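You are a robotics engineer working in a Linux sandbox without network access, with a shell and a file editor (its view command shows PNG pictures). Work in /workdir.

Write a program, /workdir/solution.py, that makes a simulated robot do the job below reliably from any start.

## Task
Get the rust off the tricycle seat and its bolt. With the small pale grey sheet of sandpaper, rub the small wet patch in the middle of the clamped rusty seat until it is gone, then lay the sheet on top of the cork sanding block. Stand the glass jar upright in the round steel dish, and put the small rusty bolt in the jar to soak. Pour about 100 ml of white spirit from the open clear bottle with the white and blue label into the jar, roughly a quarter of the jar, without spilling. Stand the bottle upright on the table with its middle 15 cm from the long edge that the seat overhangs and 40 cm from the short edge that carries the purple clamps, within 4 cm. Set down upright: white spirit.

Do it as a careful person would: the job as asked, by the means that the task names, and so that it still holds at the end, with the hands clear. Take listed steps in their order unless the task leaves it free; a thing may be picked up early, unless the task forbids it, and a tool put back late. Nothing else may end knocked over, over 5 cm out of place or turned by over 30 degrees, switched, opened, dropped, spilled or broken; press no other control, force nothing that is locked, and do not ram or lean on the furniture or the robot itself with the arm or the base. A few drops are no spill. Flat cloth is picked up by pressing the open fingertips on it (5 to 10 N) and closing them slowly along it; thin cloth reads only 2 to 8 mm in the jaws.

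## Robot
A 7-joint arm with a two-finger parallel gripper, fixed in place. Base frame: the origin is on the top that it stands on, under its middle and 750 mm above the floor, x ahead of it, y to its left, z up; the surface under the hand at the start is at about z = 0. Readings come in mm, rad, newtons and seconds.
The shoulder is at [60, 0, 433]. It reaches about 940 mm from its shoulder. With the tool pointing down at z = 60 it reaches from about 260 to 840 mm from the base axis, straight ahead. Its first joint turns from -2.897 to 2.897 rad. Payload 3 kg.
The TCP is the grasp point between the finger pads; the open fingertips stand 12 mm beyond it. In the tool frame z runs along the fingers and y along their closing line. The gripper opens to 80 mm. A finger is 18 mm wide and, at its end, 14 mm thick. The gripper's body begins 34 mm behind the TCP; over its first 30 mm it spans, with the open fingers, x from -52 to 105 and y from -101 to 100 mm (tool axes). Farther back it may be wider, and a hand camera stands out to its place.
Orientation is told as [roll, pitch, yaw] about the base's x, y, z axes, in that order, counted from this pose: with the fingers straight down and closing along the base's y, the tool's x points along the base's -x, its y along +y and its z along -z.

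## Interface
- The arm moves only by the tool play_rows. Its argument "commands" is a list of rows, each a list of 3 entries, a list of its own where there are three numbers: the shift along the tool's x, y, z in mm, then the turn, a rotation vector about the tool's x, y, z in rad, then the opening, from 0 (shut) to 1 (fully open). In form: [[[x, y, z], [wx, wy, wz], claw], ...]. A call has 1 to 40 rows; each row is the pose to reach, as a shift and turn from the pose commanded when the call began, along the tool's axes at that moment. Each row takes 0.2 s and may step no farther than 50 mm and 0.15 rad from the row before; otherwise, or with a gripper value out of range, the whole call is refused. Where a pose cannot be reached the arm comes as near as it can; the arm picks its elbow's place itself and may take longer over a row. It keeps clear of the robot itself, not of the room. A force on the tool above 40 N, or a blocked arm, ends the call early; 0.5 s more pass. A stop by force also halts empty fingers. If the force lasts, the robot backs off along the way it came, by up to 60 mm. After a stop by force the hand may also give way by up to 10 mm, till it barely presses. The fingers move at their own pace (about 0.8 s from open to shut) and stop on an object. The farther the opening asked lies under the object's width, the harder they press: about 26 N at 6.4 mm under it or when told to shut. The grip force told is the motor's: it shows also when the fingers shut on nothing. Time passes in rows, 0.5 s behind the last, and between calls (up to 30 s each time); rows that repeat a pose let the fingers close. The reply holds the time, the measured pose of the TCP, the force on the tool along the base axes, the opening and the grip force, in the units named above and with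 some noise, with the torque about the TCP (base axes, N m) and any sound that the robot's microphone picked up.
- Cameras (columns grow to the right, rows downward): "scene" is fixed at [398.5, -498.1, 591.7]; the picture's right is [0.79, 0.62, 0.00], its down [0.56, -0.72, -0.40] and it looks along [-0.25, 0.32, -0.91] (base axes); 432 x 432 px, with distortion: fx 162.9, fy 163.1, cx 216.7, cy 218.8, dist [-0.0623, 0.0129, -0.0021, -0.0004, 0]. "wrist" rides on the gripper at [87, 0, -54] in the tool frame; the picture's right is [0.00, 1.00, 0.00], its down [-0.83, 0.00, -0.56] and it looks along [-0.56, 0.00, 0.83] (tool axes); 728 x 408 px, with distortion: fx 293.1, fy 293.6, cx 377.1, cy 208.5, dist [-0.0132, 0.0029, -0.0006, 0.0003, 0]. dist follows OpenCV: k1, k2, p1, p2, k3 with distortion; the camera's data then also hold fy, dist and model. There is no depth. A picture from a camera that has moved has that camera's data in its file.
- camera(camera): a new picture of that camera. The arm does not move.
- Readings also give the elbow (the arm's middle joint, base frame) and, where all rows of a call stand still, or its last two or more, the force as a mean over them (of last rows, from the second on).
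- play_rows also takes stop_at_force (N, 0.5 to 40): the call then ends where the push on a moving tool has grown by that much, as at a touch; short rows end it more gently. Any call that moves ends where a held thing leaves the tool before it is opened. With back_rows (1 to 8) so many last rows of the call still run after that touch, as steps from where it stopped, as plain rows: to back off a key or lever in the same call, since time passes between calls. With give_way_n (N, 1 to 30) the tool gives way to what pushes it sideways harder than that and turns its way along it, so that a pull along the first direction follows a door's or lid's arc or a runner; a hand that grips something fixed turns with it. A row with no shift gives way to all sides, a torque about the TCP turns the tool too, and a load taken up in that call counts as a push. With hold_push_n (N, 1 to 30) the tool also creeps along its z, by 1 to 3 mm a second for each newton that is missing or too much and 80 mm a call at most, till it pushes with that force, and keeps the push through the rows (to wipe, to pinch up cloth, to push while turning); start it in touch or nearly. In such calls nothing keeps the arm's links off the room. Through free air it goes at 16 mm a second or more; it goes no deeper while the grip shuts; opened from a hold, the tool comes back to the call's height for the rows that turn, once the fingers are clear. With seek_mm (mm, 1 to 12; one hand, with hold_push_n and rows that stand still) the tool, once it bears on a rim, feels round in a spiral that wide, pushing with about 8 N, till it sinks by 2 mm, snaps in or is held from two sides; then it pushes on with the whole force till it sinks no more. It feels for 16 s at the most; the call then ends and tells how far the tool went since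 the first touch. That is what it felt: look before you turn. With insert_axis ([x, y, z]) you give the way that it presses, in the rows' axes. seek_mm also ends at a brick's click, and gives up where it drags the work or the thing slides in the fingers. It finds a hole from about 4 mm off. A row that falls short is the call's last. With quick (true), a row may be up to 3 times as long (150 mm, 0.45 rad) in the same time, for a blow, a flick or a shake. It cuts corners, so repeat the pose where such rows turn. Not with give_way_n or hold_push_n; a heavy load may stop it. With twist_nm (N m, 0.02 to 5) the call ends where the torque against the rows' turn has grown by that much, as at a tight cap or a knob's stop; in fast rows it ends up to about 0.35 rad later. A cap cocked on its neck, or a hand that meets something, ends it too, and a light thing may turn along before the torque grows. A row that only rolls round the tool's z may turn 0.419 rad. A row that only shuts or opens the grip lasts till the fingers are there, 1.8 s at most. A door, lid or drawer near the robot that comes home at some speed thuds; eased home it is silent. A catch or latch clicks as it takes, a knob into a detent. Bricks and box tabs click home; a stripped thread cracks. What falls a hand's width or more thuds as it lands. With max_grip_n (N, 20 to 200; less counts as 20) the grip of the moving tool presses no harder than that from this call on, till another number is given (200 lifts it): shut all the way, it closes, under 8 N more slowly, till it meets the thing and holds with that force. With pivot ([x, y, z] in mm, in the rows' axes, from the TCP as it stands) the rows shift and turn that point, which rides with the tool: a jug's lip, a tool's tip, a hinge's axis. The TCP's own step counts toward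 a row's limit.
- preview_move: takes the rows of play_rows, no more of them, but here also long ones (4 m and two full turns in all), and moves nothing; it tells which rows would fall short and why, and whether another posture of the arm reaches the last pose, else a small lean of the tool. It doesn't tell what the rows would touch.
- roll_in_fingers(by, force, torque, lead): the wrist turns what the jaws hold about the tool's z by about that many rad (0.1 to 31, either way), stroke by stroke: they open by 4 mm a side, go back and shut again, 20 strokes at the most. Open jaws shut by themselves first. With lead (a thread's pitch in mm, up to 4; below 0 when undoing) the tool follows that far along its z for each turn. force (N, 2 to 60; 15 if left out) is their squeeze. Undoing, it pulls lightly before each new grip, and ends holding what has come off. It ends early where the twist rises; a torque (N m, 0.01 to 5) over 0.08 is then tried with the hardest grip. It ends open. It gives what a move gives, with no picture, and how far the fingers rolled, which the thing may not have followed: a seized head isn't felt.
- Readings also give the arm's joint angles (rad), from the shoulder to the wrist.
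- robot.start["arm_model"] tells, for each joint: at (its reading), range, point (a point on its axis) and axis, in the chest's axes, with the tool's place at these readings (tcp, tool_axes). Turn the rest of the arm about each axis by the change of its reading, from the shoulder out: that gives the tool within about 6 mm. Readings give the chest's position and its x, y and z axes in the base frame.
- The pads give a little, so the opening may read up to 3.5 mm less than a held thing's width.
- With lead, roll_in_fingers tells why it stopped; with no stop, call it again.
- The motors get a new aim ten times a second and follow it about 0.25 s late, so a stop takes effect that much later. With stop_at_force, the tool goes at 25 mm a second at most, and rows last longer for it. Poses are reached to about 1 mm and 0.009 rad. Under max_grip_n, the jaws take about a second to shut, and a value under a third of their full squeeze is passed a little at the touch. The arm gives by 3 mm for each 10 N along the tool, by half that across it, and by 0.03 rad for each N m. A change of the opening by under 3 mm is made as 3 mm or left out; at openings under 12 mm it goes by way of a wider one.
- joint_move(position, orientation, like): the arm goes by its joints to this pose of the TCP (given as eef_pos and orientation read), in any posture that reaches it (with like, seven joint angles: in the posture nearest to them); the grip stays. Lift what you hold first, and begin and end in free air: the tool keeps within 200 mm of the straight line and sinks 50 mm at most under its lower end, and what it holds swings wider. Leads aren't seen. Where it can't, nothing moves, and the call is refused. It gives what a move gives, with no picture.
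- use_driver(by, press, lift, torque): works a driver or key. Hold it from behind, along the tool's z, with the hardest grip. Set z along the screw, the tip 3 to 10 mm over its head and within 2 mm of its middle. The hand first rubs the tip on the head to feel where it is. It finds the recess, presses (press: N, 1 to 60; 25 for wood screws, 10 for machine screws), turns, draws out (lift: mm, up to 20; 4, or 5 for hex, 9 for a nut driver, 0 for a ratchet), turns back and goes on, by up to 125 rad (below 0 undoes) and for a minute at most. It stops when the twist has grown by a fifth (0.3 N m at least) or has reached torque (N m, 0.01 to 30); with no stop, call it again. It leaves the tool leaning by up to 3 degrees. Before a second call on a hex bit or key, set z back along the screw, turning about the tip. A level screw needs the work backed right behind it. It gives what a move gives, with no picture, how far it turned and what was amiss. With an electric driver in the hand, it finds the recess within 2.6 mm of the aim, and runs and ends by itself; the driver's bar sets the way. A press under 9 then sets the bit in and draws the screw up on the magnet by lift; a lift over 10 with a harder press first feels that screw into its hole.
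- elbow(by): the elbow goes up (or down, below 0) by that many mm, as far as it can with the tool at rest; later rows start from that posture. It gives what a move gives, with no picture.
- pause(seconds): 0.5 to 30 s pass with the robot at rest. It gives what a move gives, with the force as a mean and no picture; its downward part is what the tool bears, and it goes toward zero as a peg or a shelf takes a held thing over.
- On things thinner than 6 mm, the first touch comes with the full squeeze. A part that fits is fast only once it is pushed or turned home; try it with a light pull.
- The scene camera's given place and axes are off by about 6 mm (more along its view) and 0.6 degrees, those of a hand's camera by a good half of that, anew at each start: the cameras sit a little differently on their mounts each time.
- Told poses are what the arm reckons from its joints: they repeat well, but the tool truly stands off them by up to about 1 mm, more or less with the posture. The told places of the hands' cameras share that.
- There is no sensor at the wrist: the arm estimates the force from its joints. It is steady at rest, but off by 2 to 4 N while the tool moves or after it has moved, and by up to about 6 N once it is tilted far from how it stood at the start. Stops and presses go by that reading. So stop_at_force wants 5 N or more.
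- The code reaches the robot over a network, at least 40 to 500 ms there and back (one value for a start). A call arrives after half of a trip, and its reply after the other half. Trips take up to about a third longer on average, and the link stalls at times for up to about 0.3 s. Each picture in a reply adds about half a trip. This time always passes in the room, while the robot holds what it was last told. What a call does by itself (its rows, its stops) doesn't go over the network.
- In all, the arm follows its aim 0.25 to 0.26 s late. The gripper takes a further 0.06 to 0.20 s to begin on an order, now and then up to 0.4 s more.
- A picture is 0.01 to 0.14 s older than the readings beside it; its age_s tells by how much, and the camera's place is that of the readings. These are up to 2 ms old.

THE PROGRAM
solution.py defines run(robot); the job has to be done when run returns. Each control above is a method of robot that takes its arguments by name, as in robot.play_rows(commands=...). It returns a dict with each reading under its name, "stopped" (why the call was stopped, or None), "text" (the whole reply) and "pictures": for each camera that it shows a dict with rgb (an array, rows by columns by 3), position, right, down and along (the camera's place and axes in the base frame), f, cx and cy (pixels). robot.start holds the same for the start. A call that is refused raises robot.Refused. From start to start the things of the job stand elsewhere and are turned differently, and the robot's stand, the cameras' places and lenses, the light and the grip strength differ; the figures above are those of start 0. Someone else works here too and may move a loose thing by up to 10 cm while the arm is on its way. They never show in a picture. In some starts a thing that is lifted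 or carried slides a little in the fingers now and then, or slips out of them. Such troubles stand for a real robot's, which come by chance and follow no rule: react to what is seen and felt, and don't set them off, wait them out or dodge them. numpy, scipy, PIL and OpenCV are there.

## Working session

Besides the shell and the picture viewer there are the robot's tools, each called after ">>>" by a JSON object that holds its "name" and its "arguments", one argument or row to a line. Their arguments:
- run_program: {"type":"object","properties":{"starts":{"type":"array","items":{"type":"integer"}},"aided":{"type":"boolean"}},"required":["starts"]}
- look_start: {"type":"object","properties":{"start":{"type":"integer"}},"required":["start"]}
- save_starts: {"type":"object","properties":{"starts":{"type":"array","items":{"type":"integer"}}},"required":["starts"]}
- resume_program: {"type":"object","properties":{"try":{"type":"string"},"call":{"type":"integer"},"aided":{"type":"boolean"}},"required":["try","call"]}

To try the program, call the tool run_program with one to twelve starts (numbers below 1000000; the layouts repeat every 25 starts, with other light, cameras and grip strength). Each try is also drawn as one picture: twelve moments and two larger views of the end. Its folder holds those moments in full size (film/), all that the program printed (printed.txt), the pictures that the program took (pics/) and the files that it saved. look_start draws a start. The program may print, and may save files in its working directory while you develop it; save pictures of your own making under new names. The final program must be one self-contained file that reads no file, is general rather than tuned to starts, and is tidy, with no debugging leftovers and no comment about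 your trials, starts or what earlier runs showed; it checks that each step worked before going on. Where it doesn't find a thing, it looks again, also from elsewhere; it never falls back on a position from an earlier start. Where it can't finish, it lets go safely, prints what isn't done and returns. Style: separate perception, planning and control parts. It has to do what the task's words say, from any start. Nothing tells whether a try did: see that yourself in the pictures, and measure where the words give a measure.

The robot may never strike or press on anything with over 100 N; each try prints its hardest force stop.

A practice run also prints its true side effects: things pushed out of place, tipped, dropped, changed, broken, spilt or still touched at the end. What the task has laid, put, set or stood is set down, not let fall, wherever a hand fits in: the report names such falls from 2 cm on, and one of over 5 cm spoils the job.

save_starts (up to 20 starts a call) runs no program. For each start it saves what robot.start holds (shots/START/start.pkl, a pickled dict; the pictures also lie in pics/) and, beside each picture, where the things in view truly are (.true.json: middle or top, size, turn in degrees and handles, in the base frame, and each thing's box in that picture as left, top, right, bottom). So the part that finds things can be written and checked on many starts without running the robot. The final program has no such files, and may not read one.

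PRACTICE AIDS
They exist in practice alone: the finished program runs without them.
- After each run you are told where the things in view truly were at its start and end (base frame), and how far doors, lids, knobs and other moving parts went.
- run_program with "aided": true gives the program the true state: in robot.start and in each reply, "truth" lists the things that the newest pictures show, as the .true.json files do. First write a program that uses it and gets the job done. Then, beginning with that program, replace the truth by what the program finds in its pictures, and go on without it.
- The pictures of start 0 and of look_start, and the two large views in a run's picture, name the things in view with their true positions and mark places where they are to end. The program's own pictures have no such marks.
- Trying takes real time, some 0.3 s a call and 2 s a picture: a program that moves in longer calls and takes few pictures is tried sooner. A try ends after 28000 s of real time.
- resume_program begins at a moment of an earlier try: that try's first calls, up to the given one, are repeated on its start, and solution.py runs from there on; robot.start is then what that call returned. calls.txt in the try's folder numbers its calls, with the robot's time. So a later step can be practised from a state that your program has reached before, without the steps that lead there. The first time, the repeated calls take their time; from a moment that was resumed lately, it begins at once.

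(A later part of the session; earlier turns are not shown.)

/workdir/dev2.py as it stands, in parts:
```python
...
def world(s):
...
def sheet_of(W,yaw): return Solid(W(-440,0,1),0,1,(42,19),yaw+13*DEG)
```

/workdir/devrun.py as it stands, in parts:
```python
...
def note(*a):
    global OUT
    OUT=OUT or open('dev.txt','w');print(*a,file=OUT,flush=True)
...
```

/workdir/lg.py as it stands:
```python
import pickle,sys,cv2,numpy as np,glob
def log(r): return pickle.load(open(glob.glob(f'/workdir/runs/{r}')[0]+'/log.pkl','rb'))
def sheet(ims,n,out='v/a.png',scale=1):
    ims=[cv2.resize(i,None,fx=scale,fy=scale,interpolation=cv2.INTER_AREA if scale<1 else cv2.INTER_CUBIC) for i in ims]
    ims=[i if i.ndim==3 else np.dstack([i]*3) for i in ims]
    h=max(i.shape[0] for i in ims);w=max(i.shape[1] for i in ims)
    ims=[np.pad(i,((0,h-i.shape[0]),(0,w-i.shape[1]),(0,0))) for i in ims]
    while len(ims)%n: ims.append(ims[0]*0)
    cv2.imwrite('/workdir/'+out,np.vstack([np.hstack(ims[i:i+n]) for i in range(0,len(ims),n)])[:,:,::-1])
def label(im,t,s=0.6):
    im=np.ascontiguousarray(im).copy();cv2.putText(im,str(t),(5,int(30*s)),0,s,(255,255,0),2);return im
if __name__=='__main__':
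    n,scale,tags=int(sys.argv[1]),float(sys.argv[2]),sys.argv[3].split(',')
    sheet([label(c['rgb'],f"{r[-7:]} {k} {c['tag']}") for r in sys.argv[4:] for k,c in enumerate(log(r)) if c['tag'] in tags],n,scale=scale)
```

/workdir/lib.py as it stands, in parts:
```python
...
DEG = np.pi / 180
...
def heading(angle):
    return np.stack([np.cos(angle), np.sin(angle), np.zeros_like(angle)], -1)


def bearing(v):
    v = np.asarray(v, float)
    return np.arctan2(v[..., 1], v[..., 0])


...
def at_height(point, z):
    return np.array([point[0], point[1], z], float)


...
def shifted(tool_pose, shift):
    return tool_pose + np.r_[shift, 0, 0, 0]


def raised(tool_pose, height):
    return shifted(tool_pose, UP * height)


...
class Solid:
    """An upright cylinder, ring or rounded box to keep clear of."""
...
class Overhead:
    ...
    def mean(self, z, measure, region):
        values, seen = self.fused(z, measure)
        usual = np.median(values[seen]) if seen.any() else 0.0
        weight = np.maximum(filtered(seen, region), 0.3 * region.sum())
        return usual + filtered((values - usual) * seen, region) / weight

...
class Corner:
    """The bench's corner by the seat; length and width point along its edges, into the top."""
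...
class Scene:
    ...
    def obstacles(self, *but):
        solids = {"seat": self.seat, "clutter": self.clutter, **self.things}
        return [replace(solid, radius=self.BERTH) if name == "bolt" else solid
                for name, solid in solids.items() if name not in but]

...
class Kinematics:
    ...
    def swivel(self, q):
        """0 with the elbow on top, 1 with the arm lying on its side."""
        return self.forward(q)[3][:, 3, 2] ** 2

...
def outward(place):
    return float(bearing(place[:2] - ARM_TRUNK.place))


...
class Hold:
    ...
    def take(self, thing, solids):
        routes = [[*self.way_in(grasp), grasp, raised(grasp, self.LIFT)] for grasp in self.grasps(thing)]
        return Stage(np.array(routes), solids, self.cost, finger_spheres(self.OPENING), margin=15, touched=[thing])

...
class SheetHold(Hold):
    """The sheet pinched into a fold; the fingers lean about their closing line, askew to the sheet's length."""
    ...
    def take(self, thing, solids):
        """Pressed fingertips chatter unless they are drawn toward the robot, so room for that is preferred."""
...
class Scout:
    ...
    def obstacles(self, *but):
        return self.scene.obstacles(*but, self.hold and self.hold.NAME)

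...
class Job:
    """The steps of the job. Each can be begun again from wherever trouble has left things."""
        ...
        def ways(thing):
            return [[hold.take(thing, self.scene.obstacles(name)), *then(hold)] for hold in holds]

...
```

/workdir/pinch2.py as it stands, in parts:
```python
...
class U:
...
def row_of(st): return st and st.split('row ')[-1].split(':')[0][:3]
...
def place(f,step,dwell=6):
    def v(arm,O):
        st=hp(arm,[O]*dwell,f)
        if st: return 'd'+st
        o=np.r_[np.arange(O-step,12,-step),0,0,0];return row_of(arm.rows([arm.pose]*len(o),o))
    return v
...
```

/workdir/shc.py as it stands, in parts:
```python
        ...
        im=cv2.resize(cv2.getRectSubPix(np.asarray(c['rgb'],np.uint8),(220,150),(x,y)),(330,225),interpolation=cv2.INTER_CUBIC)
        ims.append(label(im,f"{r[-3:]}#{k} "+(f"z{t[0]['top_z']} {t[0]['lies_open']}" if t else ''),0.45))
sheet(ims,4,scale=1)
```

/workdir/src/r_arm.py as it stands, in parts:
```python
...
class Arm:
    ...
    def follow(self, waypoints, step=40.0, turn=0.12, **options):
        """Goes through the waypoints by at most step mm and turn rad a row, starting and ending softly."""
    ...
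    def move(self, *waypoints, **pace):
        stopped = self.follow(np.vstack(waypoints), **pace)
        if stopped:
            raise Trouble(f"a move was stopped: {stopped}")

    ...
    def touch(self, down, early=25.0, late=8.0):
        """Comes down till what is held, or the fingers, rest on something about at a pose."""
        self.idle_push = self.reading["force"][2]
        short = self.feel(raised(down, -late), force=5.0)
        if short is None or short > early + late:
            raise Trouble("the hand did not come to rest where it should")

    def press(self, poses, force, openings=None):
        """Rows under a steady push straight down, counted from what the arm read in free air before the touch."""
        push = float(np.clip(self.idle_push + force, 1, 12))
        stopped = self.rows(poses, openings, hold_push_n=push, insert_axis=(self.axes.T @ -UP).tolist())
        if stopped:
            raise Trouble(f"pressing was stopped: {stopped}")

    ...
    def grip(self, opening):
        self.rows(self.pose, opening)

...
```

>>> {"name": "run_program", "arguments": {
  "starts": [403,406,410,404,421]
}}

```text
start 403: the program ran to its end; ended at 535 s after 193 calls; force stops 0; side effects: none; picture: runs/069_start403/film.png
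truly, at the start (base frame, mm): sandpaper middle [290.0, 247.0, 1.0], its own corners [[244.0, 254.0, 0.0], [315.0, 209.0, 0.0], [336.0, 241.0, 0.0], [264.0, 286.0, 0.0]], 100% lying open; sanding block middle [429.0, 401.0, 15.0], turned -45.0 degrees; glass jar middle [81.0, 308.0, 50.0], turned -64.0 degrees; steel parts dish middle [275.0, -22.0, 21.0], turned -160.0 degrees; white spirit bottle middle [542.0, 259.0, 122.0], turned 12.0 degrees; work table top [601.0, -64.0, 0.0], turned -45.0 degrees; lamp head middle [641.0, 88.0, 218.0], turned to 0.0 degrees (shut -30.0, open 30.0); lamp button middle [629.0, 101.0, 145.0], slid to -0.0 (shut 0.0, open 4.0); cordless drill gear slider middle [522.0, -55.0, 238.0], slid to 0.0 (shut 0.0, open 14.0); work lamp middle [646.0, 83.0, 142.0], turned 133.0 degrees; cordless drill reversing slider middle [518.0, -47.0, 158.0], slid to 0.0 (shut 0.0, open 6.0); cordless drill middle [529.0, -62.0, 146.0], turned -45.0 degrees; grey primer can cap middle [773.0, 59.0, 186.0], turned -35.0 degrees
truly, at the end (base frame, mm): sandpaper middle [433.0, 399.0, 32.0], its own corners [[472.0, 386.0, 30.0], [422.0, 437.0, 31.0], [395.0, 410.0, 30.0], [444.0, 360.0, 30.0]], 100% lying open; sanding block middle [429.0, 401.0, 15.0], turned -45.0 degrees; glass jar middle [291.0, -21.0, 64.0], turned -80.0 degrees; steel parts dish middle [275.0, -22.0, 21.0], turned -160.0 degrees; white spirit bottle middle [461.0, 247.0, 122.0], turned -14.0 degrees; work table top [601.0, -64.0, 0.0], turned -45.0 degrees; lamp head middle [641.0, 88.0, 218.0], turned to 0.0 degrees (shut -30.0, open 30.0); lamp button middle [629.0, 101.0, 145.0], slid to -0.0 (shut 0.0, open 4.0); work lamp middle [646.0, 83.0, 142.0], turned 133.0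 degrees; tricycle seat middle [314.0, 526.0, 8.0], turned -45.0 degrees; cordless drill gear slider middle [522.0, -55.0, 238.0], slid to 0.0 (shut 0.0, open 14.0); cordless drill reversing slider middle [518.0, -47.0, 158.0], slid to 0.0 (shut 0.0, open 6.0); battery pack middle [646.0, 83.0, 28.0], turned 133.0 degrees; cordless drill middle [529.0, -62.0, 146.0], turned -45.0 degrees; grey primer can cap middle [773.0, 59.0, 186.0], turned -35.0 degrees; battery pack middle [509.0, -42.0, 28.0], turned -45.0 degrees
truly, parts that move: lamp head turns from -30 (shut) to 30 (open) degrees: 0 at the start, 0 to 0 on the way, 0 at the end; lamp button slides from 0 (shut) to 4 (open) mm: -0 at the start, -0 to -0 on the way, -0 at the end; cordless drill gear slider slides from 0 (shut) to 14 (open) mm: 0 at the start, 0 to 0 on the way, 0 at the end; cordless drill reversing slider slides from 0 (shut) to 6 (open) mm: 0 at the start, 0 to 0 on the way, 0 at the end; cordless drill trigger slides from 0 (shut) to 9 (open) mm: -0 at the start, -0 to -0 on the way, -0 at the end; cordless drill wire brush turns from 0 (shut) to 360 (open) degrees: 0 at the start, 0 to 0 on the way, 0 at the end; side clamp release lever turns from 0 (shut) to 12 (open) degrees: -0 at the start, -0 to -0 on the way, -0 at the end; corner clamp release lever turns from 0 (shut) to 12 (open) degrees: -0 at the start, -0 to -0 on the way, -0 at the end
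The job is done.

start 406: the program ran to its end; ended at 498 s after 177 calls; force stops 0; side effects: none; picture: runs/069_start406/film.png
truly, at the start (base frame, mm): sandpaper middle [361.0, 177.0, 1.0], its own corners [[315.0, 183.0, 0.0], [386.0, 138.0, 0.0], [406.0, 171.0, 0.0], [335.0, 215.0, 0.0]], 100% lying open; sanding block middle [495.0, 314.0, 15.0], turned -16.0 degrees; glass jar middle [214.0, 295.0, 50.0], turned 172.0 degrees; steel parts dish middle [336.0, -22.0, 21.0], turned -43.0 degrees; rusty bolt middle [293.0, 173.0, 15.0], turned 149.0 degrees; white spirit bottle middle [583.0, 134.0, 122.0], turned -27.0 degrees; work table top [672.0, -134.0, 0.0], turned -45.0 degrees; tricycle seat middle [385.0, 455.0, 8.0], turned -45.0 degrees; side bar clamp middle [228.0, 433.0, -112.0], turned -32.0 degrees; corner bar clamp middle [339.0, 552.0, -112.0], turned -43.0 degrees; corner clamp release lever middle [311.0, 579.0, -40.0], turned to -0.0 degrees (shut 0.0, open 12.0)
truly, at the end (base frame, mm): sandpaper middle [498.0, 311.0, 33.0], its own corners [[455.0, 304.0, 30.0], [531.0, 282.0, 34.0], [541.0, 318.0, 34.0], [466.0, 340.0, 30.0]], 100% lying open; sanding block middle [496.0, 314.0, 15.0], turned -16.0 degrees; glass jar middle [336.0, -19.0, 64.0], turned 147.0 degrees; steel parts dish middle [336.0, -22.0, 21.0], turned -43.0 degrees; white spirit bottle middle [532.0, 179.0, 122.0], turned -87.0 degrees; work table top [672.0, -134.0, 0.0], turned -45.0 degrees; lamp head middle [712.0, 17.0, 218.0], turned to 0.0 degrees (shut -30.0, open 30.0); lamp button middle [700.0, 30.0, 145.0], slid to -0.0 (shut 0.0, open 4.0); work lamp middle [716.0, 12.0, 142.0], turned 133.0 degrees; tricycle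 seat middle [385.0, 455.0, 8.0], turned -45.0 degrees; cordless drill gear slider middle [593.0, -126.0, 238.0], slid to 0.0 (shut 0.0, open 14.0); cordless drill reversing slider middle [588.0, -117.0, 158.0], slid to 0.0 (shut 0.0, open 6.0); battery pack middle [716.0, 12.0, 28.0], turned 133.0 degrees; cordless drill middle [599.0, -133.0, 146.0], turned -45.0 degrees; grey primer can cap middle [844.0, -12.0, 186.0], turned -35.0 degrees
truly, parts that move: corner clamp release lever turns from 0 (shut) to 12 (open) degrees: -0 at the start, -0 to -0 on the way, -0 at the end; cordless drill gear slider slides from 0 (shut) to 14 (open) mm: 0 at the start, 0 to 0 on the way, 0 at the end; lamp head turns from -30 (shut) to 30 (open) degrees: 0 at the start, 0 to 0 on the way, 0 at the end; lamp button slides from 0 (shut) to 4 (open) mm: -0 at the start, -0 to -0 on the way, -0 at the end; cordless drill wire brush turns from 0 (shut) to 360 (open) degrees: 0 at the start, 0 to 0 on the way, 0 at the end; side clamp release lever turns from 0 (shut) to 12 (open) degrees: -0 at the start, -0 to -0 on the way, -0 at the end; side clamp jaw slides from 0 (shut) to 195 (open) mm: 45.6 at the start, 45.6 to 45.6 on the way, 45.6 at the end; corner clamp jaw slides from 0 (shut) to 195 (open) mm: 45.6 at the start, 45.6 to 45.6 on the way, 45.6 at the end
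The job is done.

start 410: the program ran to its end; ended at 710 s after 216 calls; force stops 0; side effects: none; picture: runs/069_start410/film.png
truly, at the start (base frame, mm): sandpaper middle [380.0, -130.0, 1.0], its own corners [[352.0, -93.0, 0.0], [371.0, -175.0, 0.0], [408.0, -167.0, 0.0], [389.0, -85.0, 0.0]], 100% lying open; sanding block middle [586.0, -142.0, 15.0], turned -24.0 degrees; glass jar middle [354.0, 0.0, 50.0], turned 33.0 degrees; steel parts dish middle [169.0, -255.0, 21.0], turned 99.0 degrees; rusty bolt middle [461.0, -82.0, 15.0], turned 98.0 degrees; white spirit bottle middle [386.0, -334.0, 122.0], turned 90.0 degrees; tricycle seat middle [594.0, 50.0, 8.0], turned -90.0 degrees; side bar clamp middle [467.0, 145.0, -112.0], turned -77.0 degrees
truly, at the end (base frame, mm): sandpaper middle [570.0, -152.0, 35.0], its own corners [[537.0, -142.0, 32.0], [592.0, -181.0, 30.0], [594.0, -145.0, 30.0], [557.0, -125.0, 52.0]], 58% lying open; sanding block middle [583.0, -143.0, 15.0], turned -24.0 degrees; glass jar middle [174.0, -254.0, 64.0], turned -27.0 degrees; steel parts dish middle [169.0, -255.0, 21.0], turned 99.0 degrees; white spirit bottle middle [502.0, -251.0, 122.0], turned 60.0 degrees; work table top [380.0, -570.0, 0.0], turned -90.0 degrees; lamp head middle [515.0, -491.0, 218.0], turned to 0.0 degrees (shut -30.0, open 30.0); lamp button middle [516.0, -474.0, 145.0], slid to -0.0 (shut 0.0, open 4.0); work lamp middle [515.0, -498.0, 142.0], turned 88.0 degrees; tricycle seat middle [594.0, 50.0, 8.0], turned -90.0 degrees; cordless drill gear slider middle [330.0, -508.0, 238.0], slid to 0.0 (shut 0.0, open 14.0); cordless drill reversing slider middle [333.0, -499.0, 158.0], slid to 0.0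 (shut 0.0, open 6.0); battery pack middle [515.0, -498.0, 28.0], turned 88.0 degrees; cordless drill middle [330.0, -518.0, 146.0], turned -90.0 degrees; grey primer can cap middle [588.0, -605.0, 186.0], turned -80.0 degrees; battery pack middle [330.0, -490.0, 28.0], turned -90.0 degrees
truly, parts that move: side clamp release lever turns from 0 (shut) to 12 (open) degrees: -0 at the start, -0 to -0 on the way, -0 at the end; cordless drill gear slider slides from 0 (shut) to 14 (open) mm: 0 at the start, 0 to 0 on the way, 0 at the end; lamp head turns from -30 (shut) to 30 (open) degrees: 0 at the start, 0 to 0 on the way, 0 at the end; lamp button slides from 0 (shut) to 4 (open) mm: -0 at the start, -0 to -0 on the way, -0 at the end; cordless drill wire brush turns from 0 (shut) to 360 (open) degrees: 0 at the start, 0 to 0 on the way, 0 at the end; side clamp jaw slides from 0 (shut) to 195 (open) mm: 45.6 at the start, 45.6 to 45.6 on the way, 45.6 at the end; corner clamp jaw slides from 0 (shut) to 195 (open) mm: 45.6 at the start, 45.6 to 45.6 on the way, 45.6 at the end; corner clamp release lever turns from 0 (shut) to 12 (open) degrees: -0 at the start, -0 to -0 on the way, -0 at the end
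Trouble: the sheet is not in the fingers
Trouble: the sheet is not in the fingers
The job is done.

start 404: the program ran to its end; ended at 692 s after 221 calls; force stops 0; side effects: none; picture: runs/069_start404/film.png
truly, at the start (base frame, mm): sandpaper middle [219.0, 318.0, 1.0], its own corners [[174.0, 324.0, 0.0], [245.0, 280.0, 0.0], [265.0, 312.0, 0.0], [194.0, 357.0, 0.0]], 100% lying open; sanding block middle [505.0, 349.0, 15.0], turned -40.0 degrees; glass jar middle [59.0, 293.0, 50.0], turned 114.0 degrees; steel parts dish middle [249.0, -7.0, 21.0], turned -149.0 degrees; white spirit bottle middle [368.0, 373.0, 122.0], turned 39.0 degrees; work table top [530.0, 7.0, 0.0], turned -45.0 degrees; cordless drill gear slider middle [451.0, 16.0, 238.0], slid to 0.0 (shut 0.0, open 14.0); lamp head middle [570.0, 158.0, 218.0], turned to 0.0 degrees (shut -30.0, open 30.0); cordless drill wire brush middle [560.0, -94.0, 202.0], turned to 0.0 degrees (shut 0.0, open 360.0); cordless drill middle [458.0, 9.0, 146.0], turned -45.0 degrees; grey primer can cap middle [702.0, 129.0, 186.0], turned -35.0 degrees; lamp button middle [558.0, 171.0, 145.0], slid to -0.0 (shut 0.0, open 4.0); red paint can cap middle [765.0, 72.0, 186.0], turned -60.0 degrees; work lamp middle [575.0, 153.0, 142.0], turned 133.0 degrees; grey primer spray can middle [702.0, 129.0, 90.0], turned -35.0 degrees; wing nut middle [592.0, 52.0, 28.0], turned -45.0 degrees
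truly, at the end (base frame, mm): sandpaper middle [512.0, 344.0, 35.0], its own corners [[477.0, 367.0, 34.0], [514.0, 302.0, 35.0], [547.0, 320.0, 35.0], [510.0, 386.0, 35.0]], 100% lying open; sanding block middle [506.0, 348.0, 15.0], turned -40.0 degrees; glass jar middle [267.0, -9.0, 64.0], turned 59.0 degrees; steel parts dish middle [249.0, -7.0, 21.0], turned -148.0 degrees; white spirit bottle middle [390.0, 320.0, 122.0], turned -45.0 degrees; work table top [530.0, 7.0, 0.0], turned -45.0 degrees; lamp head middle [570.0, 158.0, 218.0], turned to 0.0 degrees (shut -30.0, open 30.0); lamp button middle [558.0, 171.0, 145.0], slid to -0.0 (shut 0.0, open 4.0); work lamp middle [575.0, 153.0, 142.0], turned 133.0 degrees; tricycle seat middle [243.0, 597.0, 8.0], turned -45.0 degrees; cordless drill gear slider middle [451.0, 16.0, 238.0], slid to 0.0 (shut 0.0, open 14.0); cordless drill reversing slider middle [447.0, 24.0, 158.0], slid to 0.0 (shut 0.0, open 6.0); cordless drill middle [458.0, 9.0, 146.0], turned -45.0 degrees; battery pack middle [575.0, 153.0, 28.0], turned 133.0 degrees; grey primer can cap middle [702.0, 129.0, 186.0], turned -35.0 degrees
truly, parts that move: cordless drill gear slider slides from 0 (shut) to 14 (open) mm: 0 at the start, 0 to 0 on the way, 0 at the end; lamp head turns from -30 (shut) to 30 (open) degrees: 0 at the start, 0 to 0 on the way, 0 at the end; cordless drill wire brush turns from 0 (shut) to 360 (open) degrees: 0 at the start, 0 to 0 on the way, 0 at the end; lamp button slides from 0 (shut) to 4 (open) mm: -0 at the start, -0 to -0 on the way, -0 at the end; cordless drill reversing slider slides from 0 (shut) to 6 (open) mm: 0 at the start, 0 to 0 on the way, 0 at the end; side clamp release lever turns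 from 0 (shut) to 12 (open) degrees: -0 at the start, -0 to -0 on the way, -0 at the end; corner clamp release lever turns from 0 (shut) to 12 (open) degrees: -0 at the start, -0 to -0 on the way, -0 at the end; side clamp jaw slides from 0 (shut) to 195 (open) mm: 45.6 at the start, 45.6 to 45.6 on the way, 45.6 at the end
Trouble: a move was stopped: stopped in row 6: the held thing left the tool; the commanded pose is now the measured one
The job is done.

start 421: the program ran to its end; ended at 548 s after 179 calls; force stops 0; side effects: none; picture: runs/069_start421/film.png
truly, at the start (base frame, mm): sandpaper middle [361.0, 177.0, 1.0], its own corners [[315.0, 183.0, 0.0], [386.0, 139.0, 0.0], [406.0, 171.0, 0.0], [335.0, 215.0, 0.0]], 100% lying open; sanding block middle [445.0, 265.0, 15.0], turned 137.0 degrees; glass jar middle [302.0, 101.0, 50.0], turned -144.0 degrees; steel parts dish middle [358.0, -168.0, 21.0], turned 118.0 degrees; rusty bolt middle [247.0, 52.0, 15.0], turned -110.0 degrees; white spirit bottle middle [649.0, 147.0, 122.0], turned 171.0 degrees; work table top [672.0, -134.0, 0.0], turned -45.0 degrees; tricycle seat middle [385.0, 455.0, 8.0], turned -45.0 degrees; side bar clamp middle [228.0, 433.0, -112.0], turned -32.0 degrees
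truly, at the end (base frame, mm): sandpaper middle [443.0, 266.0, 34.0], its own corners [[405.0, 278.0, 32.0], [458.0, 227.0, 30.0], [482.0, 257.0, 32.0], [432.0, 304.0, 31.0]], 100% lying open; sanding block middle [444.0, 265.0, 15.0], turned 137.0 degrees; glass jar middle [354.0, -167.0, 64.0], turned -156.0 degrees; steel parts dish middle [358.0, -168.0, 21.0], turned 118.0 degrees; white spirit bottle middle [534.0, 180.0, 122.0], turned 136.0 degrees; work table top [672.0, -134.0, 0.0], turned -45.0 degrees; lamp head middle [712.0, 17.0, 218.0], turned to 0.0 degrees (shut -30.0, open 30.0); lamp button middle [700.0, 30.0, 145.0], slid to -0.0 (shut 0.0, open 4.0); work lamp middle [716.0, 12.0, 142.0], turned 133.0 degrees; tricycle seat middle [385.0, 455.0, 8.0], turned -45.0 degrees; cordless drill gear slider middle [593.0, -126.0, 238.0], slid to 0.0 (shut 0.0, open 14.0); cordless drill reversing slider middle [588.0, -117.0, 158.0], slid to 0.0 (shut 0.0, open 6.0); battery pack middle [716.0, 12.0, 28.0], turned 133.0 degrees; cordless drill middle [599.0, -132.0, 146.0], turned -45.0 degrees; grey primer can cap middle [844.0, -12.0, 186.0], turned -35.0 degrees
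truly, parts that move: cordless drill gear slider slides from 0 (shut) to 14 (open) mm: 0 at the start, 0 to 0 on the way, 0 at the end; cordless drill reversing slider slides from 0 (shut) to 6 (open) mm: 0 at the start, 0 to 0 on the way, 0 at the end; lamp head turns from -30 (shut) to 30 (open) degrees: 0 at the start, 0 to 0 on the way, 0 at the end; lamp button slides from 0 (shut) to 4 (open) mm: -0 at the start, -0 to -0 on the way, -0 at the end; cordless drill wire brush turns from 0 (shut) to 360 (open) degrees: 0 at the start, 0 to 0 on the way, 0 at the end; cordless drill trigger slides from 0 (shut) to 9 (open) mm: -0 at the start, -0 to -0 on the way, -0 at the end; side clamp release lever turns from 0 (shut) to 12 (open) degrees: -0 at the start, -0 to -0 on the way, -0 at the end; side clamp jaw slides from 0 (shut) to 195 (open) mm: 45.6 at the start, 45.6 to 45.6 on the way, 45.6 at the end
The job is done.
```

```bash
cd /workdir && export OMP_NUM_THREADS=1 OPENBLAS_NUM_THREADS=1; python ver.py 069; awk '$2>120 && $2<400' runs/069_start410/calls.txt | awk '{printf "%s:%s%s ",$1,$2,($4=="camera"?"C":"")}'; ls runs/069_start410/pics | grep png | tr '\n' ' '
```

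```text
403 goal [460. 248.] 137.5(1.1) -> 37.5(1.1) poured 100.0 rounds 3
404 goal [389. 318.] 137.5(1.1) -> 32.5(1.1) poured 105.0 rounds 3
406 goal [531. 177.] 130.0(1.2) -> 40.0(1.2) poured 90.0 rounds 2
410 goal [ 500. -250.] 137.5(1.0) -> 37.5(1.2) poured 100.0 rounds 3
421 goal [531. 177.] 137.5(1.2) -> 42.5(1.3) poured 95.0 rounds 2
59:153.2 60:153.4C 61:154.9 62:173.4 63:173.6C 64:194.4 65:197.2 66:200.5 67:201.8 68:203.7 69:205.4 70:206.8 71:214.6 72:214.8C 73:246.0 74:246.2C 75:269.8 76:272.5 77:275.8 78:277.1 79:279.0 80:280.7 81:282.1 82:290.9 83:291.0C 84:320.6 85:320.8C 86:344.8 87:347.6 88:350.9 89:352.8 90:356.6 91:359.9 92:362.2 93:363.5 94:366.4 95:373.9 96:381.4 97:388.9 98:396.3 99:398.0 000_scene.png 000_wrist.png 003_wrist.png 005_wrist.png 007_wrist.png 010_wrist.png 012_wrist.png 014_wrist.png 017_wrist.png 019_wrist.png 022_wrist.png 024_wrist.png 029_wrist.png 031_wrist.png 034_wrist.png 036_wrist.png 039_wrist.png 041_wrist.png 044_wrist.png 046_wrist.png 048_wrist.png 051_wrist.png 056_wrist.png 058_wrist.png 061_wrist.png 063_wrist.png 068_wrist.png 070_wrist.png 073_wrist.png 077_wrist.png 088_wrist.png 091_wrist.png 102_wrist.png 105_wrist.png 124_wrist.png 126_wrist.png 133_wrist.png 134_wrist.png 138_wrist.png 146_wrist.png 152_wrist.png 156_wrist.png 163_wrist.png 171_wrist.png 176_wrist.png 178_wrist.png 188_wrist.png 193_wrist.png 196_wrist.png 199_wrist.png 202_wrist.png 209_wrist.png 212_wrist.png 215_wrist.png 221_wrist.png 225_wrist.png 228_wrist.png 234_wrist.png 237_wrist.png 240_wrist.png 249_wrist.png 
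```

View /workdir/v/a.png

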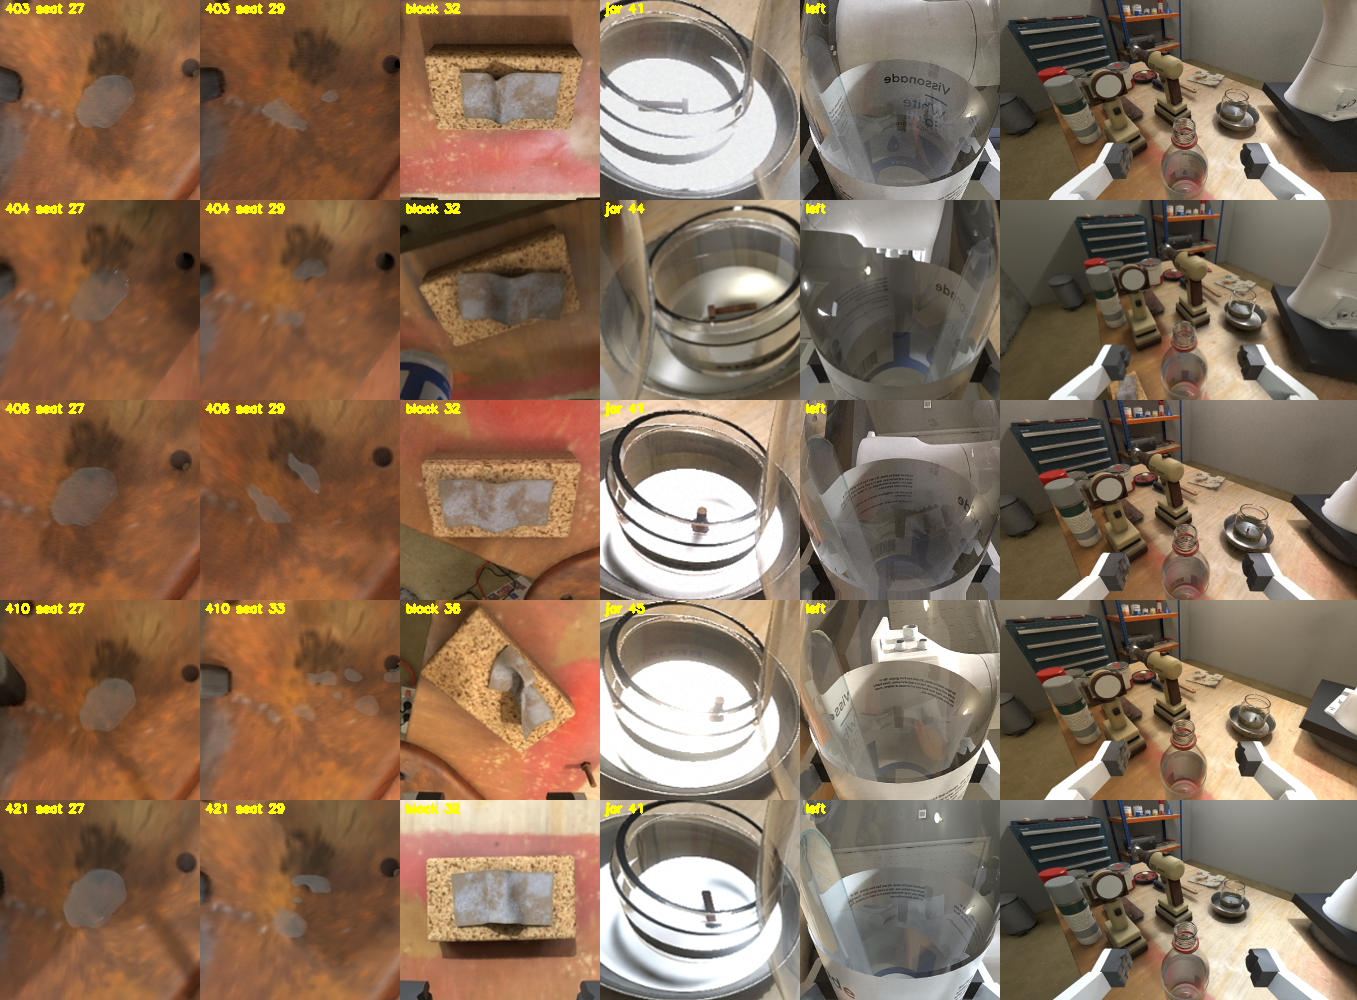

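```bash
cd /workdir && export OMP_NUM_THREADS=1 OPENBLAS_NUM_THREADS=1 && cat > pv2.py <<'E'
"""pv2.py RUN COLS SCALE n... : montage of saved pics"""
import sys,glob,cv2
from lg import sheet,label
run=glob.glob(f'/workdir/runs/{sys.argv[1]}*')[0]
sheet([label(cv2.imread(f'{run}/pics/{int(k):03d}_wrist.png')[:,:,::-1],k) for k in sys.argv[4:]],int(sys.argv[2]),scale=float(sys.argv[3]))
E
python pv2.py 069_start410 3 0.66 77 88 91 102 105 124; cat pinch2.py pinch3.py
```

```text
"""Aided rig: full pinch trials on a sheet that is spread out again between them."""
from devrun import *
from dev2 import sheet_of
class U:
    top=300
    def __init__(s,fx): s.fx=fx
    def distance(s,p): return np.min([f.distance(p) for f in s.fx[1:]],0)
def rig(robot,variants,reps=2,hold_of=None):
  try:
    job=Job(robot);sc=job.scene;arm=job.arm;W,yaw,th,fx=world(S)
    sc.things=dict(th,sheet=replace(sheet_of(W,yaw),place=W(-440,0,0)))
    sc.seat=Solid(W(-622,240,16),85,16);sc.clutter=U(fx);sc.corner=Corner(W(-720,270,0),heading(yaw),heading(yaw-np.pi/2));sc.middle=W(-440,0,0)
    holds=hold_of or SheetHold.all();others=sc.obstacles
    way,(top,near,grasp,lifted)=job.scout.go([[h.take(sc.things['sheet'],others('sheet')),h.wipe(W(-619,239,16),others('sheet','seat')),h.lay(sc.things['block'],others('sheet','block'))] for h in holds])
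    hold=holds[way];O=hold.OPENING;arm.grip(O);note('lean',hold.lean/DEG,'skew',hold.skew/DEG,'r',apart(grasp,[0,0]),arm.joints)
    def truth():
        t=[t for t in robot.camera(camera='wrist')['truth'] if t['name']=='sandpaper']
        if not t: return None
        c=np.array(t[0]['own_corners']);e=np.roll(c,-1,0)-c;L=np.linalg.norm(e,axis=1);k=L.argmax() ;return c.mean(0),bearing(e[k]-e[(k+2)%4]),(L[k]+L[(k+2)%4])/2,t[0]['top_z']
    def aim():
        c,yaw,L,z=truth();g=min(hold.grasps(Solid(at_height(c,0),0,1,yaw=yaw)),key=lambda g:abs(wrap(g[3]-grasp[3])));g[3]=grasp[3]+wrap(g[3]-grasp[3]);return g,L,z
    def spread(first,to):
        with suppress(Trouble): arm.stroke(np.r_[first,np.linspace(max(first,4),to,12),to],4.5)
        arm.opening=arm.width;arm.move(raised(arm.pose,50),step=15)
    names=list(variants);names=names[S%len(names):]+names[:S%len(names)]
    for rep in range(reps):
      for name in names:
        for _ in range(3):
            g,L0,z0=aim()
            if L0>76 and z0<7 or _==2: break
            arm.grip(18+10*_);arm.move(raised(g,10),step=15)
            with suppress(Trouble): arm.touch(g,12)
            spread(arm.width,62)
        if apart(g,grasp)>50: note('walked off');return
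        arm.grip(O);arm.move(raised(g,12),step=15);arm.touch(g,8)
        st=variants[name](arm,O);w=arm.width;arm.opening=0 if w<12 else w
        arm.follow(raised(g,25),step=10);w2=arm.width;c,_,L,z=truth()
        note(name,'OK' if 1<=w2<=9 and z>20 else 'no',f"stop={st} from L{L0:.0f} z{z0:.0f} w {w:.1f} {w2:.1f} grip {arm.reading['grip_force']:.0f} L{L:.0f} z{z:.0f}")
        if 1<=w2<=9 and z>20:
            arm.move(raised(grasp,12),step=15)
            with suppress(Trouble): arm.touch(grasp,12)
            spread(0,O+8)
        else: arm.move(raised(g,50),step=15)
  except Exception: note(traceback.format_exc())
def row_of(st): return st and st.split('row ')[-1].split(':')[0][:3]
def hp(arm,o,f): return row_of(arm.rows([arm.pose]*len(o),o,hold_push_n=float(np.clip(arm.idle_push+f,1,12)),insert_axis=(arm.axes.T@-UP).tolist()))
def push(f,step,dwell=5,still=0):
    return lambda arm,O: hp(arm,np.r_[[O]*(dwell+1),np.repeat(np.arange(O-step,12,-step),1+still),0,0,0],f)
def place(f,step,dwell=6):
    def v(arm,O):
        st=hp(arm,[O]*dwell,f)
        if st: return 'd'+st
        o=np.r_[np.arange(O-step,12,-step),0,0,0];return row_of(arm.rows([arm.pose]*len(o),o))
    return v
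def planar():
    sw=Kinematics.swivel;Kinematics.swivel=lambda s,q:6*sw(s,q);Kinematics.chatter=lambda s,q:np.zeros(len(q))
def dive(depth,step,drift=0,lead=1):
    def v(arm,O):
        o=np.r_[np.arange(O-step,12,-step),0,0,0];out=heading(outward(arm.place));n=len(o)
        return row_of(arm.rows([shifted(arm.pose,-UP*depth*min((i+1)/lead,1)+out*drift*min(i+1,n-2)) for i in range(n)],o))
    return v
def dragged(f,step,radial,along,dwell=5):
    def v(arm,O):
        o=np.r_[[O]*dwell,np.arange(O-step,12,-step),0,0,0];d=heading(outward(arm.place))*radial+arm.axes[:,1]*along
        return row_of(arm.rows([shifted(arm.pose,d*min(i+1,dwell+1)) for i in range(len(o))],o,hold_push_n=float(np.clip(arm.idle_push+f,1,12)),insert_axis=(arm.axes.T@-UP).tolist()))
    return v
"""Aided rig: does a push on the sheet stay steady?"""
from pinch2 import *
def rig3(robot,variants,reps=1):
  try:
    job=Job(robot);sc=job.scene;arm=job.arm;W,yaw,th,fx=world(S)
    sc.things=dict(th,sheet=replace(sheet_of(W,yaw),place=W(-440,0,0)))
    sc.seat=Solid(W(-622,240,16),85,16);sc.clutter=U(fx);sc.corner=Corner(W(-720,270,0),heading(yaw),heading(yaw-np.pi/2));sc.middle=W(-440,0,0)
    holds=SheetHold.all();others=sc.obstacles
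    way,(top,near,grasp,lifted)=job.scout.go([[h.take(sc.things['sheet'],others('sheet')),h.wipe(W(-619,239,16),others('sheet','seat')),h.lay(sc.things['block'],others('sheet','block'))] for h in holds])
    base=holds[way];O=base.OPENING;arm.grip(O);out=heading(outward(grasp));sign=np.sign(heading(grasp[3])@out)
    note('lean',base.lean/DEG,'skew',base.skew/DEG,'r',apart(grasp,[0,0]),arm.joints,'yaw.out',heading(grasp[3])@out)
    def truth():
        t=[t for t in robot.camera(camera='wrist')['truth'] if t['name']=='sandpaper']
        c=np.array(t[0]['own_corners']);e=np.roll(c,-1,0)-c;L=np.linalg.norm(e,axis=1);k=L.argmax() ;return c.mean(0),bearing(e[k]-e[(k+2)%4]),(L[k]+L[(k+2)%4])/2,t[0]['top_z']
    names=list(variants);k=(S//25*5+S)%len(names);names=names[k:]+names[:k];c,yaw,L0,z0=truth()
    for rep in range(reps):
      for name in names:
        lean,v=variants[name];hold=SheetHold(lean*DEG*sign,base.skew)
        g=min(hold.grasps(Solid(at_height(c,0),0,1,yaw=yaw)),key=lambda g:abs(wrap(g[3]-grasp[3])));g[3]=grasp[3]+wrap(g[3]-grasp[3])
        if apart(c,grasp)>70: note('walked off');return
        try:
            arm.move(raised(g,12),step=15);arm.idle_push=arm.reading['force'][2];st=v(arm,O,g,out);r=arm.reading;dz=arm.place[2]-g[2];q=arm.joints
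            arm.opening=arm.width;arm.move(raised(g,45),step=15);arm.grip(O)
        except Trouble as e: note(name,e);arm.follow(raised(arm.pose,40),step=15);continue
        c1,yaw,L,z=truth();note(f"{name:14} stop={st} F {r['force'][2]} mean {r.get('mean force')} dz {dz:.1f} walk {(c1-c)@out:.0f} L{L0:.0f}->{L:.0f} q {q[[2,4,5]]}");c,L0=c1,L
  except Exception: note(traceback.format_exc())
def dwell(f=6,tilt=0,drift=0,n=10,**k):
    def v(arm,O,g,out):
        arm.touch(g,8);axis=-UP*np.cos(tilt*DEG)+out*np.sin(tilt*DEG)
        return row_of(arm.rows([shifted(arm.pose,out*drift*(i+1)) for i in range(n)],O,hold_push_n=float(np.clip(arm.idle_push+f,1,12)),insert_axis=(arm.axes.T@axis).tolist(),**k))
    return v
def slow(depth,inward=0,n=8):
    def v(arm,O,g,out):
        arm.touch(g,8)
        return row_of(arm.rows([shifted(arm.pose,(-UP*depth-out*inward)*min((i+1)/n,1)) for i in range(n+5)],O))
    return v
def swivel(by,inner):
    def v(arm,O,g,out):
        arm.reading=arm.robot.elbow(by=-by);r=inner(arm,O,g,out);keep=arm.reading;arm.follow(raised(arm.pose,12),step=10);arm.robot.elbow(by=150);arm.reading=dict(arm.robot.pause(0.5),force=keep['force'],**{'mean force':keep.get('mean force')});arm.reading['text']='';note('   q was',np.array(keep['joint angles']));return r
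    return v
```

View /workdir/v/a.png

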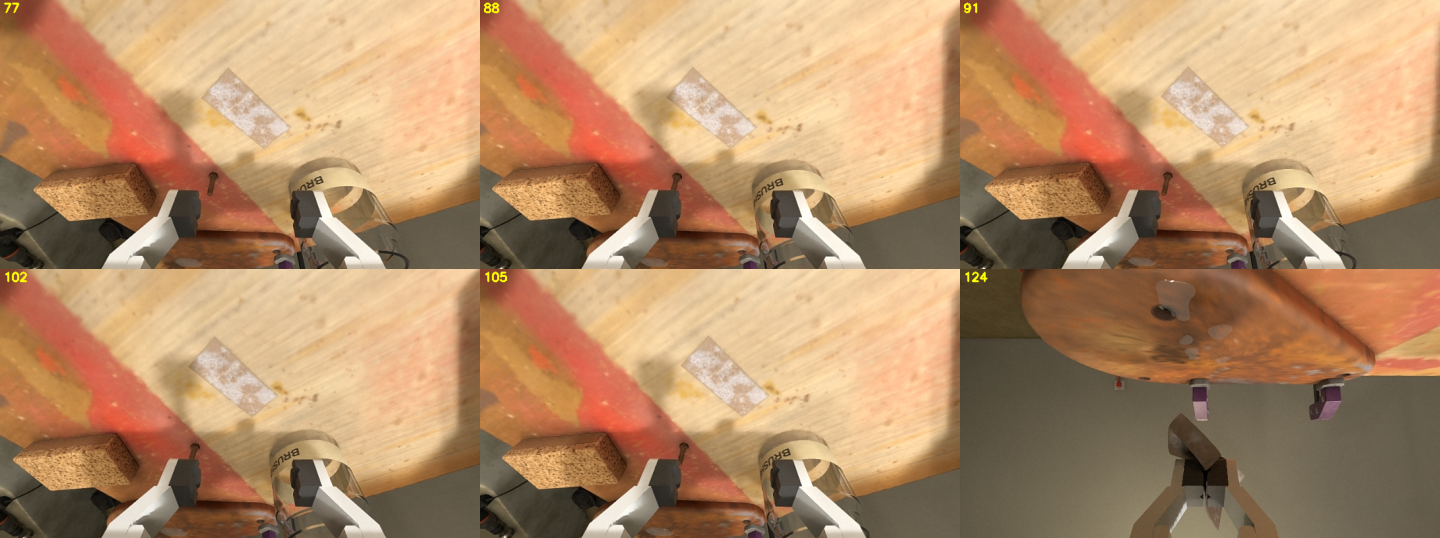

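```bash
cd /workdir; cat > pinch5.py <<'E'
"""Aided rig: pinch trials by skew, opening, rows, drag and depth; fold quality from the true corners."""
from pinch2 import *
def rig5(robot,variants,count):
  try:
    job=Job(robot);sc=job.scene;arm=job.arm;W,yaw,th,fx=world(S);home=W(-440,0,0)
    sc.things=dict(th,sheet=replace(sheet_of(W,yaw),place=home))
    sc.seat=Solid(W(-622,240,16),85,16);sc.clutter=U(fx);sc.corner=Corner(W(-720,270,0),heading(yaw),heading(yaw-np.pi/2));sc.middle=home
    def truth():
        t=[t for t in robot.camera(camera='wrist')['truth'] if t['name']=='sandpaper'][0]
        c=np.array(t['own_corners']);e=np.roll(c,-1,0)-c;k=state.setdefault('k',np.linalg.norm(e,axis=1).argmax());L=np.linalg.norm(e,axis=1)
        sc.things['sheet']=replace(sc.things['sheet'],place=at_height(c.mean(0),0),yaw=bearing(e[k]-e[(k+2)%4]));return c,(L[k]+L[(k+2)%4])/2,t['top_z'],t['lies_open']
    def go(skew,O):
        holds=[SheetHold(0,s*skew*DEG) for s in (1,-1)];ways=[]
        for h in holds:
            h.OPENING=O;st=h.take(sc.things['sheet'],sc.obstacles('sheet'));ways.append([replace(st,routes=st.routes[:,[1,2,3,4]],heights=(0,),costs=0.0)])
        arm.grip(O);w,r=job.scout.go(ways);return holds[w],r[1]
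    def spread(first,to):
        with suppress(Trouble):
            o=np.r_[[first]*4,np.linspace(max(first,4),to,10)];d=-heading(outward(arm.place))*0.8
            arm.press([shifted(arm.pose,d*(i+1)) for i in range(len(o))],4.5,o)
        arm.opening=arm.width;arm.move(raised(arm.pose,45),step=15)
    state={};names=list(variants);k=(S//25*3+S)%len(names);names=(names[k:]+names[:k])*3;go(0,50)
    for name in names[:count]:
        skew,O,rows,drag,depth=variants[name]
        for n in range(3):
            c,L0,z0,op=truth()
            if L0>78 and z0<7 or n==2: break
            _,g=go(0,18+10*n)
            with suppress(Trouble): arm.touch(g,12)
            spread(arm.width,62)
        if L0<70: note('crumpled');return
        hold,g=go(skew,O);arm.touch(g,8);q=arm.joints
        o=np.r_[np.linspace(O,15,rows-3),0,0,0];first=raised(arm.pose,-depth);P=np.linspace(first,shifted(first,-heading(outward(g))*drag),rows+1)[1:]
        st=row_of(arm.rows([*P,raised(P[-1],5),raised(P[-1],12)],np.r_[o,0,0]))
        if st: arm.grip(0.0)
        arm.follow(raised(arm.pose,35),step=10);c,L,z,op=truth();ok=1<=arm.width<=9 and z>25;t=(c-arm.place)@arm.axes
        note(f"{name:9}",'OK' if ok else 'no',f"stop={st} L{L0:.0f} z{z0:.0f} w{arm.width:.1f} g{arm.reading['grip_force']:.0f}",*([np.sort(t[:,2]).round().astype(int),f'top {z-arm.place[2]:.0f}'] if ok else []),f'sw {job.scout.planner.kin.swivel(q)[0]:.1f}')
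        if ok:
            d=shifted(g,at_height(home+heading(outward(home))*12-g[:3],0));arm.move(raised(d,35),raised(d,12),step=15)
            with suppress(Trouble): arm.touch(d,12)
            spread(0,O+8)
  except Exception: note(traceback.format_exc())
E
cat > solution.py <<'E'
import sys;sys.path.insert(0,"/workdir")
from pinch5 import rig5
V={'45fast9':(45,36,6,9,2.0),'45slow18':(45,36,11,18,2.0),'0fast9':(0,50,6,9,2.0),'35slow18':(35,40,11,18,2.0),'45mid12':(45,30,8,12,2.5),'25fast9':(25,50,6,9,2.0),'45slow9':(45,36,11,9,2.0),'35mid12':(35,40,8,12,2.5)}
def run(robot): rig5(robot,V,10)
E
```

```text
(no output)
```

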